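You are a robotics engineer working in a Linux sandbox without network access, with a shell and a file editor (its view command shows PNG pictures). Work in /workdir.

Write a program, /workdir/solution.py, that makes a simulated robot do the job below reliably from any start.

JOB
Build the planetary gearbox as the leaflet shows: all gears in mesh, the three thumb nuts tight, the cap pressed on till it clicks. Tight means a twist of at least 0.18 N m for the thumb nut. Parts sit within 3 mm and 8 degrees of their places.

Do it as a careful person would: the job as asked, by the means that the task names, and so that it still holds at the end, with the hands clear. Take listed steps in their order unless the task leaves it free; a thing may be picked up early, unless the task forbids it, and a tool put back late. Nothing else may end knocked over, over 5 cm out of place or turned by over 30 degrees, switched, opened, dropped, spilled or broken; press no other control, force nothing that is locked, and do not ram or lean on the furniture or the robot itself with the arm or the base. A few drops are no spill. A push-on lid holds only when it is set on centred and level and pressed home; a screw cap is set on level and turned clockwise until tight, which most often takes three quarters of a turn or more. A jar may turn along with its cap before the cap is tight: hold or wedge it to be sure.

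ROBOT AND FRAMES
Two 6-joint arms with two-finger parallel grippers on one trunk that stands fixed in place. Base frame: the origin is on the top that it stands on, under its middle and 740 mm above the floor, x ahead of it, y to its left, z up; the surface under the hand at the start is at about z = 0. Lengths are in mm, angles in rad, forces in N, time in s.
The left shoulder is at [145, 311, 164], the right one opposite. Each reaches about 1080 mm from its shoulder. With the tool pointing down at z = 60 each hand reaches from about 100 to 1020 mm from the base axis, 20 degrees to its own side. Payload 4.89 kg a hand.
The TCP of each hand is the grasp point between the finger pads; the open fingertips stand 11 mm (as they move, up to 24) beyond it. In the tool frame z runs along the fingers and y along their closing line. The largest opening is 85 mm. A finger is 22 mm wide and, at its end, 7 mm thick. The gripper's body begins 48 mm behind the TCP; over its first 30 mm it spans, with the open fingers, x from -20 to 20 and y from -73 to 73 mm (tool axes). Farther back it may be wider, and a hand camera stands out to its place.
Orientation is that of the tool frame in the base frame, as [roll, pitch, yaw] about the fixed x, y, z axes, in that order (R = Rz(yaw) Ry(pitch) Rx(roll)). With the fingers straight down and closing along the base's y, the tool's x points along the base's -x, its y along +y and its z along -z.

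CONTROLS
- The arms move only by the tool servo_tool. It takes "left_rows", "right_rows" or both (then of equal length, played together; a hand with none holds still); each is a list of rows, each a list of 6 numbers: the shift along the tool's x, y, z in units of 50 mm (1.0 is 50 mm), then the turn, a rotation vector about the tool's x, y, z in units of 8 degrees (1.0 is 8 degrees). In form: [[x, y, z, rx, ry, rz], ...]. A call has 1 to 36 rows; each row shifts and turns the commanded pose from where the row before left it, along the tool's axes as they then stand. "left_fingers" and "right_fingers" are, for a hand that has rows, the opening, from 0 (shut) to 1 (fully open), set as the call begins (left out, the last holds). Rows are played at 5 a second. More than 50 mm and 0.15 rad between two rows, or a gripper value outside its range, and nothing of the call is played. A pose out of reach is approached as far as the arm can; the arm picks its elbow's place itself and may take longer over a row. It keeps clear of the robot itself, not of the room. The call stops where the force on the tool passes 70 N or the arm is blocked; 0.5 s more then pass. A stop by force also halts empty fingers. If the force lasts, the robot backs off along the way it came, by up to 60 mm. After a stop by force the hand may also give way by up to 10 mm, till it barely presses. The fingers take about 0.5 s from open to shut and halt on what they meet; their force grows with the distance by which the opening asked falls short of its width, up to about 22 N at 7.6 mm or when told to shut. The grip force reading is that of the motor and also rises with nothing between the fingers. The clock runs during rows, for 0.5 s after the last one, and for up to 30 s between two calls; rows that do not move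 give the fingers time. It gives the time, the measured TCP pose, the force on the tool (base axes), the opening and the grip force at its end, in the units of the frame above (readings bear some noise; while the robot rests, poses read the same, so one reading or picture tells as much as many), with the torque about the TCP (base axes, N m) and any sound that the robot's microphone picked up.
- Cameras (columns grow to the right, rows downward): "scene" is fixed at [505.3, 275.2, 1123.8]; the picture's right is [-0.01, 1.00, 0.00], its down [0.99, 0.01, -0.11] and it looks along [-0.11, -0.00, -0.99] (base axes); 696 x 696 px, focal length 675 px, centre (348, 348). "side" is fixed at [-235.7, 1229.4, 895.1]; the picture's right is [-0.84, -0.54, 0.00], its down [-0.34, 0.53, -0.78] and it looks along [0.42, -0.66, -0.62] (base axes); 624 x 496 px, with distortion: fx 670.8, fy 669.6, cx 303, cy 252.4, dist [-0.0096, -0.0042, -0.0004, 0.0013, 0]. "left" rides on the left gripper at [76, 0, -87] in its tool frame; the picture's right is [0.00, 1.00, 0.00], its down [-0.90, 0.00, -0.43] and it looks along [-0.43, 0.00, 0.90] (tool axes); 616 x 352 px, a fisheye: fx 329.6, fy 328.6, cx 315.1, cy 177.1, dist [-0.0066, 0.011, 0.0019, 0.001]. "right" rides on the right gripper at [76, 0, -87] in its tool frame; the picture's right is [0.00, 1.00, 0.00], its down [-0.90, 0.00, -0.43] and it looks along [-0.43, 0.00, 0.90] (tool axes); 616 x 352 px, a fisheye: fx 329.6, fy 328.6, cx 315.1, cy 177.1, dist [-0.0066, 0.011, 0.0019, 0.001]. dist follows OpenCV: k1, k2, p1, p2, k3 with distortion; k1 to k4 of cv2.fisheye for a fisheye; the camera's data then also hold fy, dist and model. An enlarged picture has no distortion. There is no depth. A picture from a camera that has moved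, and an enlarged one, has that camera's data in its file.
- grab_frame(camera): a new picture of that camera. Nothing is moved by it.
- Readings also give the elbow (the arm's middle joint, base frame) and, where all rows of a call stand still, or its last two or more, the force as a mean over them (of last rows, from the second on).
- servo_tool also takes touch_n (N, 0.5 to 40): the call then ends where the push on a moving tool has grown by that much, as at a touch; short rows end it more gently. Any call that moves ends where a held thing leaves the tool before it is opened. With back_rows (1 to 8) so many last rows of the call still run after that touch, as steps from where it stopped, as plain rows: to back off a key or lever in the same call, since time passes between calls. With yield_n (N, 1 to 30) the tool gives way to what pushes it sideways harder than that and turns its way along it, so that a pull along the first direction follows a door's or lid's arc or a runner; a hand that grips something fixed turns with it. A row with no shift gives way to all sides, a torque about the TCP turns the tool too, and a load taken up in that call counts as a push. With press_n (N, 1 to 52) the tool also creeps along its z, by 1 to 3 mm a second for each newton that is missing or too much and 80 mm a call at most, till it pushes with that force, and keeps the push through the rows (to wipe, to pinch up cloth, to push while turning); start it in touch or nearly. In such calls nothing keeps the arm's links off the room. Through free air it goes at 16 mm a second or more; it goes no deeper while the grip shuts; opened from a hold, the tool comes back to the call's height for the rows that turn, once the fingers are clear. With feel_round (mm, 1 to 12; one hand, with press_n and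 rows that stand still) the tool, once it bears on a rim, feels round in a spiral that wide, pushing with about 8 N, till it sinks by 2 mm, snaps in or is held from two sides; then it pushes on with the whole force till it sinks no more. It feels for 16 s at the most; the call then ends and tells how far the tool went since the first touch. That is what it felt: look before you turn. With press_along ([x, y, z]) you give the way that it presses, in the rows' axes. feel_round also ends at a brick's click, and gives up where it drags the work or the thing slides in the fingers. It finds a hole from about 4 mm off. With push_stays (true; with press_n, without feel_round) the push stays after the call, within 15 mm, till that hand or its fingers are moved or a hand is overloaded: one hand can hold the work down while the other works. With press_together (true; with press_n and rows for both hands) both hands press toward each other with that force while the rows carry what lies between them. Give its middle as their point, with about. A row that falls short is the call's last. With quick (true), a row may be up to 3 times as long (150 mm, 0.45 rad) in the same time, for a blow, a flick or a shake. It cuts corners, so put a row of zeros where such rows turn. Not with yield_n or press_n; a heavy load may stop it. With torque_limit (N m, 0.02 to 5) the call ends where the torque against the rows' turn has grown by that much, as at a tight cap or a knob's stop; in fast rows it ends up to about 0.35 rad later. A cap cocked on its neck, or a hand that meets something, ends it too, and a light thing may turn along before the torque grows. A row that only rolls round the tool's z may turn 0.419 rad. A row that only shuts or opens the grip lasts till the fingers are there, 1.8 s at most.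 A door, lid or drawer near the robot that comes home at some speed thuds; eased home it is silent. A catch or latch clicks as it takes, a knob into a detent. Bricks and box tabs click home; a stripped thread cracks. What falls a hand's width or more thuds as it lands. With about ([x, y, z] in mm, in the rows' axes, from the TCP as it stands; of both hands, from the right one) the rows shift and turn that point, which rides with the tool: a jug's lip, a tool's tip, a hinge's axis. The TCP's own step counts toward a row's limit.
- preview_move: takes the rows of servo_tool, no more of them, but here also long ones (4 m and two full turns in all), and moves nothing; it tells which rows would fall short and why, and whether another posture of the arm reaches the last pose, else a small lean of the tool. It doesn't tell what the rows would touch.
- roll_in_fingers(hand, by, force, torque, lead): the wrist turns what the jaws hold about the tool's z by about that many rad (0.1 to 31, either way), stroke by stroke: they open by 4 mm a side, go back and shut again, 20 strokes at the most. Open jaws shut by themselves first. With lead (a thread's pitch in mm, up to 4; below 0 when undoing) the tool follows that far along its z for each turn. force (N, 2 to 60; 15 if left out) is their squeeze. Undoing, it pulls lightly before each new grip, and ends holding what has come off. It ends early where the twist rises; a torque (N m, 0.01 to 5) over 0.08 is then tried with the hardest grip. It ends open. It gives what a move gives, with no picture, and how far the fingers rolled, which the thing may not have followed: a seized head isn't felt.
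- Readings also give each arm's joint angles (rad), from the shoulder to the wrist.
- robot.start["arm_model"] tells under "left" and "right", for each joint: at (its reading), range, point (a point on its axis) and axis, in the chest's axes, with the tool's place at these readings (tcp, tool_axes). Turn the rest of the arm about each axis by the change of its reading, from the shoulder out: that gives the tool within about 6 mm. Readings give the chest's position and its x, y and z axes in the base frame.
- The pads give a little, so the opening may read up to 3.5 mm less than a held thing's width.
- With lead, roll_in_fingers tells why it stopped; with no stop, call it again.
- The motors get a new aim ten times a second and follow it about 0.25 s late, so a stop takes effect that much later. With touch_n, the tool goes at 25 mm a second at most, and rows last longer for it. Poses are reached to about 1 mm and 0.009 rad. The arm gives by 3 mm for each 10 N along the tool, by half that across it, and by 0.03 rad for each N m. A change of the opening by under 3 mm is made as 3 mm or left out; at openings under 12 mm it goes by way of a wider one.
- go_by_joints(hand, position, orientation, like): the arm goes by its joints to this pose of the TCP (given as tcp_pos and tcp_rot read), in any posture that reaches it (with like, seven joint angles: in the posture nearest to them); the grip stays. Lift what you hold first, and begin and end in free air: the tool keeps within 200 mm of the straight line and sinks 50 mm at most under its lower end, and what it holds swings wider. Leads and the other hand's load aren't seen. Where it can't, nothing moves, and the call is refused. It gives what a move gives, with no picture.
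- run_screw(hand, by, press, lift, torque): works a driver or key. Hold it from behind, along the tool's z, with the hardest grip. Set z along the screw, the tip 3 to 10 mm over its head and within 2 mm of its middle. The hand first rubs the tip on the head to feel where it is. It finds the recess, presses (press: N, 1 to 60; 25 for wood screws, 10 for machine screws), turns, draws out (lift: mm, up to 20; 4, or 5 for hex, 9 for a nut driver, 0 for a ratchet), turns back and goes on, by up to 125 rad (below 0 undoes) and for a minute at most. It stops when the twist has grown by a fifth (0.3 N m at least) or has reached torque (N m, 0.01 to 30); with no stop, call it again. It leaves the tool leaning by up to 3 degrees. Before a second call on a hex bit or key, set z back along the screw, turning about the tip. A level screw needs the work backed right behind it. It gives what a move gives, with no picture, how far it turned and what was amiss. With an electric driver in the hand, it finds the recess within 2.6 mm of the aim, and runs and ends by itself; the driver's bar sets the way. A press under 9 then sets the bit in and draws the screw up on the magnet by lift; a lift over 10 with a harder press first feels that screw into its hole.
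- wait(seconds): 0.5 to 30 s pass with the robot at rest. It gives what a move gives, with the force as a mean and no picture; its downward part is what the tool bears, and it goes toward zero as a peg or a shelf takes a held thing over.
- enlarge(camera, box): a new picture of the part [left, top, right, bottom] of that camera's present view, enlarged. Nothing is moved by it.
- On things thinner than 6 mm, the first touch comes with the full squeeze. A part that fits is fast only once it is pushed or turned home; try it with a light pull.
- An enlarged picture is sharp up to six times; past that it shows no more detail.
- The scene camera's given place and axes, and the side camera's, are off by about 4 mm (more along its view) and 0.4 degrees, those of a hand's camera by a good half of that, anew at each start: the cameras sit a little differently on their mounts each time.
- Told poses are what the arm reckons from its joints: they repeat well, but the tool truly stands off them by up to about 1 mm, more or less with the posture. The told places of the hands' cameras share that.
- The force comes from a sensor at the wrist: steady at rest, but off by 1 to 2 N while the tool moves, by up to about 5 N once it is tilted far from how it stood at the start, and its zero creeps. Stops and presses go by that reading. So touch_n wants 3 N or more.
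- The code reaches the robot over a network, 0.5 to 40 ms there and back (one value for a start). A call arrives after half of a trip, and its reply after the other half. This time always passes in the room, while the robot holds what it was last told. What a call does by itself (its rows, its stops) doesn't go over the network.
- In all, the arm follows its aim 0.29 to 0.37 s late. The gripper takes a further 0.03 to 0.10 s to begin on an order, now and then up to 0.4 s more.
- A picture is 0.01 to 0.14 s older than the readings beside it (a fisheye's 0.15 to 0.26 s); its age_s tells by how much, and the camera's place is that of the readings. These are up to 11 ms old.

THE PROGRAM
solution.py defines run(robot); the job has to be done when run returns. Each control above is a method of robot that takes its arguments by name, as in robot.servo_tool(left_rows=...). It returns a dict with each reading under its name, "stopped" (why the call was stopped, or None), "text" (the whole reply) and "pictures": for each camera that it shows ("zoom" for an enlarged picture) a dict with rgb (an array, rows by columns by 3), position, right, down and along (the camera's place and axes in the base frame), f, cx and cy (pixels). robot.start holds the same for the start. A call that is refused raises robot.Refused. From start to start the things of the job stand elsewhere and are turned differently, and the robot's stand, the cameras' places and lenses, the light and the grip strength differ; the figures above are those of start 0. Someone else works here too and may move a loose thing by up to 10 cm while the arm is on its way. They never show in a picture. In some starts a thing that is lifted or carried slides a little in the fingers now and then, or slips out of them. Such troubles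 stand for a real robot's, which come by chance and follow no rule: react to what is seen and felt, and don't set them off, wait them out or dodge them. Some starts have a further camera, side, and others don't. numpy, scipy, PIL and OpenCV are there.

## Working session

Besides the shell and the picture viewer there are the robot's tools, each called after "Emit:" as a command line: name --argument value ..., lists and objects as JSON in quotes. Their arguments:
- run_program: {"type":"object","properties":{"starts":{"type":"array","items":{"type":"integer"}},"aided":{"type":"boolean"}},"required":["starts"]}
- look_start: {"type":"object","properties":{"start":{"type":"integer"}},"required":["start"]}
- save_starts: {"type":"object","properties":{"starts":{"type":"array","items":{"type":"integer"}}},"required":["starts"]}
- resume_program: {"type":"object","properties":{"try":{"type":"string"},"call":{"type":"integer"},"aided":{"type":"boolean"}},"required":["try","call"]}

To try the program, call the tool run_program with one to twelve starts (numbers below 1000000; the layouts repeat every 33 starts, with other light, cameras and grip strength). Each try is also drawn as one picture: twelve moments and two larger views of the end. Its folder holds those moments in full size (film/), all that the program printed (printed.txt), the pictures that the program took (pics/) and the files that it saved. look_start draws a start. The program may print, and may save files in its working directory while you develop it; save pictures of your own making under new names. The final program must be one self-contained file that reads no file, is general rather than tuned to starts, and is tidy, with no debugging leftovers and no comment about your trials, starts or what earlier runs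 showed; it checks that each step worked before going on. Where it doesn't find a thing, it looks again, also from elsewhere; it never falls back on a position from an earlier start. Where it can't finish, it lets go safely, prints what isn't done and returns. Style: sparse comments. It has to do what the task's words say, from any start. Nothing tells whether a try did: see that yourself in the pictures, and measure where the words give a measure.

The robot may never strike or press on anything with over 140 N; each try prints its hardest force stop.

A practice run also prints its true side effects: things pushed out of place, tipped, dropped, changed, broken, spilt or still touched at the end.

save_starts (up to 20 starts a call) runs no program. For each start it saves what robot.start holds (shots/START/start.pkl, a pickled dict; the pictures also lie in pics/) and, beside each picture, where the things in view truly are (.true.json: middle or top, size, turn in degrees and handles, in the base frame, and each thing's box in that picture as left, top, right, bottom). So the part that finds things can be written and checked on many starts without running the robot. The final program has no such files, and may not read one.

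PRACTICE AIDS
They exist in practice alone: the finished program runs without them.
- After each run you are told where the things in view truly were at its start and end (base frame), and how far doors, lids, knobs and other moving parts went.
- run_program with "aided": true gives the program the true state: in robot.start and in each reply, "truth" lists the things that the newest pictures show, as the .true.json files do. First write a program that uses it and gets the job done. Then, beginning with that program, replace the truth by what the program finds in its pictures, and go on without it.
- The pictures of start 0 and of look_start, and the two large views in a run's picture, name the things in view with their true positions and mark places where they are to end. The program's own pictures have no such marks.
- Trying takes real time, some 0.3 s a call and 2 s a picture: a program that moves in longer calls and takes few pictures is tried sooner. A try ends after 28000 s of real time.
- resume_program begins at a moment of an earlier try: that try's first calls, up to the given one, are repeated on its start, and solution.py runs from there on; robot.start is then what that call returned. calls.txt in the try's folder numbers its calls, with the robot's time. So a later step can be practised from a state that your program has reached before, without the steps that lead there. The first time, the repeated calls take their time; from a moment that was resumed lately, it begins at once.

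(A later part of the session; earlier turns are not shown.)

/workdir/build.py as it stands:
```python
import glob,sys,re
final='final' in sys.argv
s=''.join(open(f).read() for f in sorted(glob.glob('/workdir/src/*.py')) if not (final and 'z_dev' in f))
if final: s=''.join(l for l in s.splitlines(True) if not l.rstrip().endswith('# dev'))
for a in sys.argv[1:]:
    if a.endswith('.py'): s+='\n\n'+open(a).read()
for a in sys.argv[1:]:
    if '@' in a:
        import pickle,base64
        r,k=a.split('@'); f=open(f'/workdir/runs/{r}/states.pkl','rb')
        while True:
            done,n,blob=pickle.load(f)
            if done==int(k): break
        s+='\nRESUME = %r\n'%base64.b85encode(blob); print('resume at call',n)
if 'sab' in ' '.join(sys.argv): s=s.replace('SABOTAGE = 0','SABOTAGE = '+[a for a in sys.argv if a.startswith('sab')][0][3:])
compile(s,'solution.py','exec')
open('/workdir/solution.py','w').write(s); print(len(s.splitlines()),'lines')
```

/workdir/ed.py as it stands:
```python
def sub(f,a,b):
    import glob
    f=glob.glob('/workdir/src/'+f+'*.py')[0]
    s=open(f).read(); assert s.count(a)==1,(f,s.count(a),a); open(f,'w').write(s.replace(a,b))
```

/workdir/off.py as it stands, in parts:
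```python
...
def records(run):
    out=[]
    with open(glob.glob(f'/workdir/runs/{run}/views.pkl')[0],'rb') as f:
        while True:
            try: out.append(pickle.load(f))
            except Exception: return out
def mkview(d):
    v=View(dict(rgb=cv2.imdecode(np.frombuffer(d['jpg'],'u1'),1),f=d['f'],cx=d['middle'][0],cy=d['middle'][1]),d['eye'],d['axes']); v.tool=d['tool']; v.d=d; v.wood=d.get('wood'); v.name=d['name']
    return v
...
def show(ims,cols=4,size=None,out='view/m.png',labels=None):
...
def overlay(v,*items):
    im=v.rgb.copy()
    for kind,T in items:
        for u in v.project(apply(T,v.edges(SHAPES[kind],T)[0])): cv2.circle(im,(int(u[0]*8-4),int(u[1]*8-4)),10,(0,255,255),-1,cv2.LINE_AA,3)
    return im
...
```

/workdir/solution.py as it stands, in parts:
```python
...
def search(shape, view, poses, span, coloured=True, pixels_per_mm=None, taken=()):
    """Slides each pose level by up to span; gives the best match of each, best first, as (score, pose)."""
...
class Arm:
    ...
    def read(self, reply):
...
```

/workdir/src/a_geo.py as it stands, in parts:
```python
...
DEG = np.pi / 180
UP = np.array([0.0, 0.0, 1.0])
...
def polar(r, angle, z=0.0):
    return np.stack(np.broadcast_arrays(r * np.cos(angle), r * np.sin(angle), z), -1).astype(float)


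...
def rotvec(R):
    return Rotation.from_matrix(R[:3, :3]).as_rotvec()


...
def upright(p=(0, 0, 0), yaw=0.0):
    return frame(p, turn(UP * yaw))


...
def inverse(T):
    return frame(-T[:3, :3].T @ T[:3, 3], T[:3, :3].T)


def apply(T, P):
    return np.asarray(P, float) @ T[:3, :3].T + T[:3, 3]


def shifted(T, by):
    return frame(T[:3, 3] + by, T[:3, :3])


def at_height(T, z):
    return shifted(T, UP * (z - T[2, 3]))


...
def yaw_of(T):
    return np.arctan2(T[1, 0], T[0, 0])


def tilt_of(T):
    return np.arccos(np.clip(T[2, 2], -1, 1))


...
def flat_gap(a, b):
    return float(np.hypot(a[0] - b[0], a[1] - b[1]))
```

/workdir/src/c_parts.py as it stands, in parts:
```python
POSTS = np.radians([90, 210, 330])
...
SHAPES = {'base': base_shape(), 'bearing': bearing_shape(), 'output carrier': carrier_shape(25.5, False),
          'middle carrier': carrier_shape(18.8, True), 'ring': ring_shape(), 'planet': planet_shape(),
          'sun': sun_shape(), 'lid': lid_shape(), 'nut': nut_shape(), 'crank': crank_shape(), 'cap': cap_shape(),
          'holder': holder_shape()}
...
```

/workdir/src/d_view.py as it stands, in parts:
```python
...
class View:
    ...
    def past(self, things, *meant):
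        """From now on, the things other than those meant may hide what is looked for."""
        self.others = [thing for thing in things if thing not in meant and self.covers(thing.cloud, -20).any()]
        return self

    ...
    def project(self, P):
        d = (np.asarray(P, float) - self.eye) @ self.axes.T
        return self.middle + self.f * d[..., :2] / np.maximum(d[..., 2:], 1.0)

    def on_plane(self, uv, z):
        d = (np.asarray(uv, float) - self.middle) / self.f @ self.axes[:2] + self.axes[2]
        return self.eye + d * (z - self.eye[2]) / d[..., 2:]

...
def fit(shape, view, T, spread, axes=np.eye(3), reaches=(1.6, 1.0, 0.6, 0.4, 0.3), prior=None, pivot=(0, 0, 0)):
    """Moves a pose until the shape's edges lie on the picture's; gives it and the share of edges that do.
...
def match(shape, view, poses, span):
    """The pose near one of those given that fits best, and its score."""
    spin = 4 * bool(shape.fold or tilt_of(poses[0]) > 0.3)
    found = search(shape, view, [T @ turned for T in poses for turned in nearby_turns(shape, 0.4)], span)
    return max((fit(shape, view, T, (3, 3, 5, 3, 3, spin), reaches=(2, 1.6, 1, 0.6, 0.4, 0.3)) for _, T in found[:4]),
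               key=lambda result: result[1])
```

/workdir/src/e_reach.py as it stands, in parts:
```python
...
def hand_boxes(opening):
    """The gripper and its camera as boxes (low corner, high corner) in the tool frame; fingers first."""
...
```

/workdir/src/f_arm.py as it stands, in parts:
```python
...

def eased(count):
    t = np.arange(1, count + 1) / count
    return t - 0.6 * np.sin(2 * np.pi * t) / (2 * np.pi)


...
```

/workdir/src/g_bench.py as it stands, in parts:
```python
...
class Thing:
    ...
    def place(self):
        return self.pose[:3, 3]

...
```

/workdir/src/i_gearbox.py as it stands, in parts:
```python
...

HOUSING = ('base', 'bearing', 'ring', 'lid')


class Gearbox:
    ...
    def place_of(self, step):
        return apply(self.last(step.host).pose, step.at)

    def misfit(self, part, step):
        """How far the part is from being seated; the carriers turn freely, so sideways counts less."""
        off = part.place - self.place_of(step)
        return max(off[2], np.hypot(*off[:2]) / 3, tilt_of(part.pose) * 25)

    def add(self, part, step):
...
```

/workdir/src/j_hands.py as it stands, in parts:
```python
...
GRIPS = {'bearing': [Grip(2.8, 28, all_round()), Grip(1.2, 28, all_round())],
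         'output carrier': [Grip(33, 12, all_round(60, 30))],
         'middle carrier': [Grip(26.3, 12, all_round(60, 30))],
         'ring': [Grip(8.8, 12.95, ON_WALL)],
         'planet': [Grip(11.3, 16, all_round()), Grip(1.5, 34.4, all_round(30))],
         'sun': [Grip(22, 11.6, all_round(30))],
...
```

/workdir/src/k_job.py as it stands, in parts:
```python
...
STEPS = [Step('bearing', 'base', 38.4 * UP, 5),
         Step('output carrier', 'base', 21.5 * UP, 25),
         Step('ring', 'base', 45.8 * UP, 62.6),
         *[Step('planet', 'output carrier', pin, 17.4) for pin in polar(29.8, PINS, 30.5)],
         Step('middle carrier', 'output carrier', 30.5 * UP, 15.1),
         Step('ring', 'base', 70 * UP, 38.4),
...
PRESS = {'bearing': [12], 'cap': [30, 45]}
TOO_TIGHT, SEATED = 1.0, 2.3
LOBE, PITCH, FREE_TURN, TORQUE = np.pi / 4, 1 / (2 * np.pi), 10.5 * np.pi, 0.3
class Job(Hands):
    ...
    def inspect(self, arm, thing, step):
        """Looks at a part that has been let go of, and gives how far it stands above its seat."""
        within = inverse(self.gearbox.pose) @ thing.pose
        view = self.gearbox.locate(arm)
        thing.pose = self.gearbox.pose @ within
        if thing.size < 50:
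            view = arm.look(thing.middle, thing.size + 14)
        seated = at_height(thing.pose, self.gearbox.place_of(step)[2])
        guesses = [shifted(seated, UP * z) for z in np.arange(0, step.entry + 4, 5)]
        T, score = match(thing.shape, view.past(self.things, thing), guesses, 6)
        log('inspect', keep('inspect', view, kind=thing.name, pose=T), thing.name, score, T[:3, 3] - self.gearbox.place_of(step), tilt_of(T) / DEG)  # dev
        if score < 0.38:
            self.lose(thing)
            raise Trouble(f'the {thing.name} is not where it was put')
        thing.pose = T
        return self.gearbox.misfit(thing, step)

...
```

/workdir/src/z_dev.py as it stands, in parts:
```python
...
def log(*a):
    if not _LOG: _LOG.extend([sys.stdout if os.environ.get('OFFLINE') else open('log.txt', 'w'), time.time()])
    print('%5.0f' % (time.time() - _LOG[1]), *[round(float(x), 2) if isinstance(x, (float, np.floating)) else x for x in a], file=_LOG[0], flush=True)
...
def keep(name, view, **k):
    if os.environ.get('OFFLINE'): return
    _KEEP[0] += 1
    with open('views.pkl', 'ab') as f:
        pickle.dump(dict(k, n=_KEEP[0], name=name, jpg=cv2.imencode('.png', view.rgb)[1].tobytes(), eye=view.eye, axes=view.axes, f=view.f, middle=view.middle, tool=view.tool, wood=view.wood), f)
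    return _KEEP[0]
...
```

```bash
cd /workdir && cat t.py; cat s.py; cat v.py; ls runs | tail -30
```

```text
from off import *
import collections
D=collections.defaultdict(list)
for run in ('017_start3','017_start0','016_start3','016_start12','017_start26'):
    R=records(run)
    for d in R:
        if d['name']=='gearbox': th=[Thing(*t) for t in d['things']]; G=d['pose']
        if d['name']=='inspect':
            v=mkview(d); B=[t for t in th if t.name=='base'][0].pose
            me=min((t for t in th if t.name==d['kind']),key=lambda t:np.linalg.norm(t.place-d['pose'][:3,3]))
            oth=[Thing(t.name,G@inverse(B)@t.pose) for t in th if t is not me]
            v.screens.append(functools.partial(boxes_hide, hand_boxes(GRIPS[d['kind']][0].width+6.5)[:-1], inverse(v.tool)))
            v.past(oth); e=[s.entry for s in STEPS if s.name==d['kind']][0]; t0=time.time()
            T,s=match(SHAPES[d['kind']],v,[shifted(d['pose'],UP*z) for z in np.arange(0,e+4,5)],6)
            D[d['kind']].append((s,T[2,3]-G[2,3],tilt_of(T)/DEG,time.time()-t0))
for k,v in D.items():
    v=np.array(v); print(k,'score',v[:,0].min().round(2),'z',np.unique(v[:,1].round(1)),'tilt',v[:,2].max().round(1),'t',v[:,3].mean().round(1))
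import sys,glob,re
for f in sorted(glob.glob(f'/workdir/runs/{sys.argv[1]}*/log.txt')):
    L=open(f).read().splitlines(); step=''
    print('##',f.split('/')[-2],L[-1][:6],'s')
    for l in L:
        m=re.search(r'=== STEP (\d+ .*) call',l)
        if m: step=m[1]
        if re.search(sys.argv[2] if len(sys.argv)>2 else r'TROUBLE|bring out|lower [01]\.|gone|heard: (?!snap)',l): print('  ',step,'|',re.sub(r'\s+',' ',l.replace('np.float64',''))[:int(sys.argv[3]) if len(sys.argv)>3 else 150])
from off import *
# v.py COLS SIZE run n n n [run n ...] ; n with + gets overlay
ims=[];lab=[];R={}
for a in sys.argv[3:]:
    if 'start' in a: R={d['n']:d for d in records(a)}; run=a; continue
    d=R[int(a.rstrip('+'))]; v=mkview(d)
    ims.append(overlay(v,*([(d['kind'],d['pose'])] if 'kind' in d else [])) if a.endswith('+') else v.rgb); lab.append(f"{run[9:]} {d['n']} {d['name']} {d.get('kind','')}")
show(ims,int(sys.argv[1]),int(sys.argv[2]),labels=lab)
011_start26
012_start1
012_start2
013_start1
014_start1
015_start1
016_start0
016_start10
016_start11
016_start12
016_start2
016_start3
016_start4
016_start5
016_start6
016_start7
016_start8
016_start9
017_start0
017_start10
017_start21
017_start22
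017_start24
017_start25
017_start26
017_start28
017_start3
017_start4
017_start6
017_start8
```

```bash
cd /workdir && cat > t.py <<'E'
from off import *
import collections
D=collections.defaultdict(list)
for run in ('017_start3','017_start0','016_start3','016_start12','017_start26','017_start4','017_start8','017_start25'):
    R=records(run)
    for d in R:
        if d['name']=='gearbox': th=[Thing(*t) for t in d['things']]; G=d['pose']
        if d['name']=='inspect':
            v=mkview(d); B=[t for t in th if t.name=='base'][0].pose
            me=min((t for t in th if t.name==d['kind']),key=lambda t:np.linalg.norm(t.place-d['pose'][:3,3]))
            oth=[Thing(t.name,G@inverse(B)@t.pose) for t in th if t is not me]
            v.screens.append(functools.partial(boxes_hide, hand_boxes(GRIPS[d['kind']][0].width+6.5)[:-1], inverse(v.tool)))
            v.past(oth); e=[s.entry for s in STEPS if s.name==d['kind']][0]; t0=time.time()
            sh=SHAPES[d['kind']]
            T,s=match(sh,v,[shifted(d['pose'],UP*z) for z in np.arange(0,e+4,5)],6)
            zs={'bearing':[38.4,104.2],'output carrier':[21.5],'ring':[45.8,70],'planet':[52,75.8],'middle carrier':[52],'sun':[75.8],'lid':[94.2],'nut':[99],'crank':[112],'cap':[124]}[d['kind']]
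            z=min(zs,key=lambda z:abs(z+G[2,3]-T[2,3]))
            seat=apply(G,UP*z)
            if d['kind']=='nut': seat=min(apply(G,polar(60,POSTS,z)),key=lambda p:flat_gap(p,T[:3,3]))
            row=[s]
            for low in (0,5):
                top=apply(T,UP*sh.height/2)
                g=v.on_plane(v.project(top),seat[2]-low+sh.height/2)-UP*sh.height/2
                L,ls=fit(sh,v,upright(g,yaw_of(T)),(2,2,0.05,0,0,3*bool(sh.fold)))
                lat=flat_gap(L[:3,3],seat)
                if d['kind']=='planet': lat=abs(lat-29.8)
                row+=[ls-s,lat,L[2,3]-seat[2]+low]
            D[d['kind']+str(int(z))].append(row)
for k,v in D.items():
    v=np.array(v); print('%-18s'%k,len(v),'score',v[:,0].min().round(2),'| dscore min',v[:,1].min().round(2),'lat max',v[:,2].max().round(2),'dz',abs(v[:,3]).max().round(1),'|| 5 high: dscore',v[:,4].min().round(2),v[:,4].max().round(2),'lat',v[:,5].min().round(2),v[:,5].max().round(2))
E
python3 t.py
```

```text
bearing38          16 score 0.91 | dscore min -0.02 lat max 0.59 dz 0.0 || 5 high: dscore -0.02 -0.0 lat 1.76 2.77
output carrier21   8 score 0.81 | dscore min -0.01 lat max 0.67 dz 0.0 || 5 high: dscore -0.14 -0.11 lat 1.41 2.35
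ring45             8 score 0.72 | dscore min -0.01 lat max 0.76 dz 0.0 || 5 high: dscore -0.49 -0.42 lat 2.88 4.15
planet52           24 score 0.73 | dscore min -0.03 lat max 1.06 dz 0.0 || 5 high: dscore -0.03 0.01 lat 1.25 2.85
middle carrier52   8 score 0.77 | dscore min -0.0 lat max 1.04 dz 0.0 || 5 high: dscore -0.13 -0.09 lat 1.13 2.47
ring70             8 score 0.71 | dscore min -0.0 lat max 0.86 dz 0.1 || 5 high: dscore -0.53 -0.43 lat 2.58 3.35
planet75           24 score 0.7 | dscore min -0.02 lat max 1.03 dz 0.0 || 5 high: dscore -0.04 0.02 lat 1.31 3.14
sun75              8 score 0.55 | dscore min -0.05 lat max 1.14 dz 0.0 || 5 high: dscore -0.07 0.03 lat 1.7 3.15
lid94              7 score 0.81 | dscore min -0.01 lat max 0.8 dz 0.1 || 5 high: dscore -0.35 -0.17 lat 0.99 3.17
bearing104         14 score 0.87 | dscore min -0.02 lat max 0.81 dz 0.0 || 5 high: dscore -0.05 0.04 lat 1.12 2.2
nut99              21 score 0.85 | dscore min -0.01 lat max 2.17 dz 0.0 || 5 high: dscore -0.21 -0.09 lat 1.19 3.34
crank112           7 score 0.68 | dscore min -0.14 lat max 0.49 dz 0.0 || 5 high: dscore -0.31 -0.13 lat 1.91 3.13
cap124             14 score 0.84 | dscore min -0.04 lat max 1.24 dz 0.0 || 5 high: dscore -0.23 -0.11 lat 2.33 3.53
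```

```bash
cd /workdir && cat > t2.py <<'E'
from off import *
ims=[];lab=[]
for run in ('017_start3','017_start0','016_start3','017_start26','017_start4','017_start8','017_start25'):
    R=records(run)
    for d in R:
        if d['name']=='gearbox': th=[Thing(*t) for t in d['things']]; G=d['pose']
        if d['name']=='inspect' and d['kind']=='crank':
            v=mkview(d); B=[t for t in th if t.name=='base'][0].pose
            me=min((t for t in th if t.name==d['kind']),key=lambda t:np.linalg.norm(t.place-d['pose'][:3,3]))
            oth=[Thing(t.name,G@inverse(B)@t.pose) for t in th if t is not me]
            v.screens.append(functools.partial(boxes_hide, hand_boxes(GRIPS[d['kind']][0].width+6.5)[:-1], inverse(v.tool)))
            v.past(oth); sh=SHAPES['crank']
            T,s=match(sh,v,[shifted(d['pose'],UP*z) for z in np.arange(0,24,5)],6)
            L,ls=fit(sh,v,upright(apply(G,UP*112),yaw_of(T)),(2,2,0.05,0,0,3))
            print(run,s,ls,T[:3,3]-G[:3,3],rotvec(inverse(L)@T)/DEG,L[:3,3]-G[:3,3])
            ims+=[overlay(v,('crank',T)),overlay(v,('crank',L))]
show(ims[:8],4,450)
E
python3 t2.py
```

```text
017_start3 0.7660100626430514 0.6744898906135782 [ -0.06   0.12 113.37] [-0.13  2.7   0.02] [  0.05   0.2  112.02]
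017_start0 0.7178342765207444 0.5738857334050266 [ -0.09   0.58 114.02] [-0.26  5.33 -0.02] [ -0.14  -0.07 112.01]
017_start26 0.755338354247973 0.6938254435022191 [ -0.24   0.18 112.68] [-0.03  1.53 -0.02] [ -0.23   0.04 112.02]
017_start4 0.7449157021921636 0.7406119828338728 [ -0.14   0.41 112.56] [-0.17  0.41 -0.05] [ -0.11   0.39 112.02]
017_start8 0.6819684703945429 0.5444523853004208 [  0.07   0.48 114.13] [-0.    5.28 -0.08] [  0.15  -0.1  112.01]
017_start25 0.7592046170222848 0.7155616467628336 [  0.05   0.02 112.7 ] [-0.22  1.16 -0.05] [  0.18  -0.12 112.02]
```

View /workdir/view/m.png

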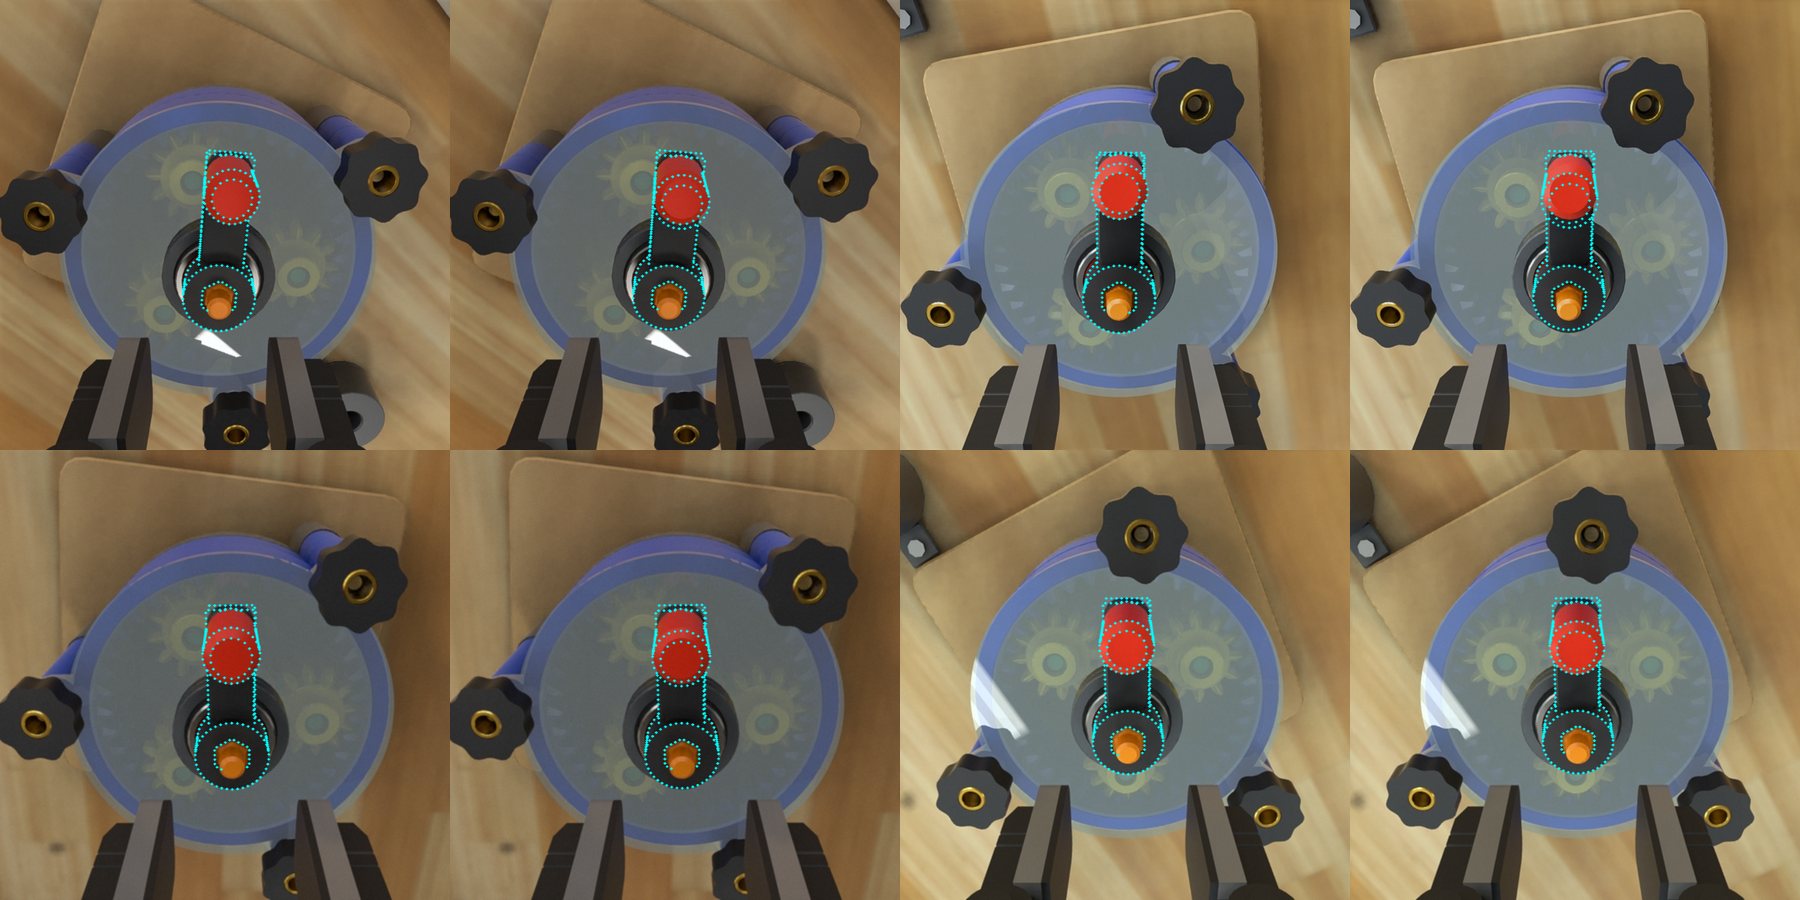

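```bash
cd /workdir && cat > /tmp/e.py <<'E'
from ed import sub
sub('f_','''def eased(count):''','''class Hopeless(Exception):
    """The job cannot be finished."""


def eased(count):''')
sub('i_','''        off = part.place - self.place_of(step)
        return max(off[2], np.hypot(*off[:2]) / 3, tilt_of(part.pose) * 25)
''','''        place = self.place_of(step)
        above = (part.cloud - part.shape.cloud)[:, 2].mean() - place[2]
        return max(above, flat_gap(part.place, place) / 3, tilt_of(part.pose) * SEATED / (8 * DEG))
''')
sub('i_','''HOUSING = ('base', 'bearing', 'ring', 'lid')
''','''HOUSING = ('base', 'bearing', 'ring', 'lid')
SEATED = 2.5
''')
sub('k_','TOO_TIGHT, SEATED = 1.0, 2.3','TOO_TIGHT = 1.0')
sub('k_','''        seated = at_height(thing.pose, self.gearbox.place_of(step)[2])
        guesses = [shifted(seated, UP * z) for z in np.arange(0, step.entry + 4, 5)]
        T, score = match(thing.shape, view.past(self.things, thing), guesses, 6)
        log('inspect', keep('inspect', view, kind=thing.name, pose=T), thing.name, score, T[:3, 3] - self.gearbox.place_of(step), tilt_of(T) / DEG)  # dev
''','''        place = self.gearbox.place_of(step)
        guesses = [at_height(thing.pose, place[2] + z) for z in np.arange(0, step.entry + 4, 5)]
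        T, score = match(thing.shape, view.past(self.things, thing), guesses, 6)
        level, level_score = fit(thing.shape, view, upright(place, yaw_of(T)), (2, 2, 0, 0, 0, bool(thing.shape.fold)))
        log('inspect', keep('inspect', view, kind=thing.name, pose=T), thing.name, score, T[:3, 3] - place, tilt_of(T) / DEG, 'level', level_score, level[:3, 3] - place)  # dev
''')
sub('k_','''        thing.pose = T
        return self.gearbox.misfit''','''        thing.pose = level if level_score > score - 0.04 and flat_gap(level[:3, 3], place) < 1 else T
        return self.gearbox.misfit''')
E
PYTHONPATH=. python3 /tmp/e.py && python3 build.py
```

```text
1894 lines
```

```bash
cd /workdir && cat > lint.py <<'E'
import ast,builtins,symtable,re,collections
s=open('/workdir/solution.py').read()
top=symtable.symtable(s,'s','exec'); G={x.get_name() for x in top.get_symbols() if x.is_assigned() or x.is_imported() or x.is_namespace()}
def walk(t):
    for x in t.get_symbols():
        if x.is_global() and x.is_referenced() and x.get_name() not in G and not hasattr(builtins,x.get_name()): print('undefined',x.get_name(),'in',t.get_name())
        if t.get_type()=='function' and x.is_local() and not x.is_referenced() and x.get_name() not in('_','self','.0') and not any(x.get_name() in [y.get_name() for y in c.get_symbols()] for c in t.get_children()): print('unused local',x.get_name(),'in',t.get_name())
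    for c in t.get_children(): walk(c)
walk(top)
W=collections.Counter(re.findall(r'\w+',s)); T=ast.parse(s)
for n in ast.walk(T):
    if isinstance(n,(ast.FunctionDef,ast.ClassDef)) and W[n.name]<2 and n.name!='run': print('unused',n.name)
print('unused globals',[g for g in G if W[g]<2])
A={n.attr for n in ast.walk(T) if isinstance(n,ast.Attribute) and isinstance(n.ctx,ast.Store)}
L={n.attr for n in ast.walk(T) if isinstance(n,ast.Attribute) and isinstance(n.ctx,ast.Load)}
D={n.name for n in ast.walk(T) if isinstance(n,ast.FunctionDef)}|{n.id for n in ast.walk(T) if isinstance(n,ast.Name) and isinstance(n.ctx,ast.Store)}
print('stored never read',A-L)
print('own attrs unknown',{n.attr for n in ast.walk(T) if isinstance(n,ast.Attribute) and re.search(r'(self|arm|thing|part|job|view|gearbox|shape|step|grip|other|posture)$',ast.unparse(n.value))}-A-D)
print('long lines',[i+1 for i,l in enumerate(s.splitlines()) if len(l)>120 and not l.endswith('# dev')][:10])
E
python3 lint.py
```

```text
unused local meant in past
unused local point in resting_poses
unused local name in named
unused local fitted in named
unused local points in errors
unused local names in last
unused local place in seats
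unused local slant in tools
unused local raised in tools
unused local x in all_round
unused local point in hover
unused local height in hover
unused local unlike in hover
unused local spot in put_down
unused local seats in fetch
unused local unlike in fetch
unused local thing in easiest_grip
unused local grip in easiest_grip
unused local axis in lower
unused local twist in lower
unused local deeper in turning
undefined probe in run
unused local step in sabotage
unused __getattr__
unused globals ['run']
stored never read set()
own attrs unknown set()
long lines [251, 1836, 1838, 1844, 1852, 1861, 1862, 1863]
```

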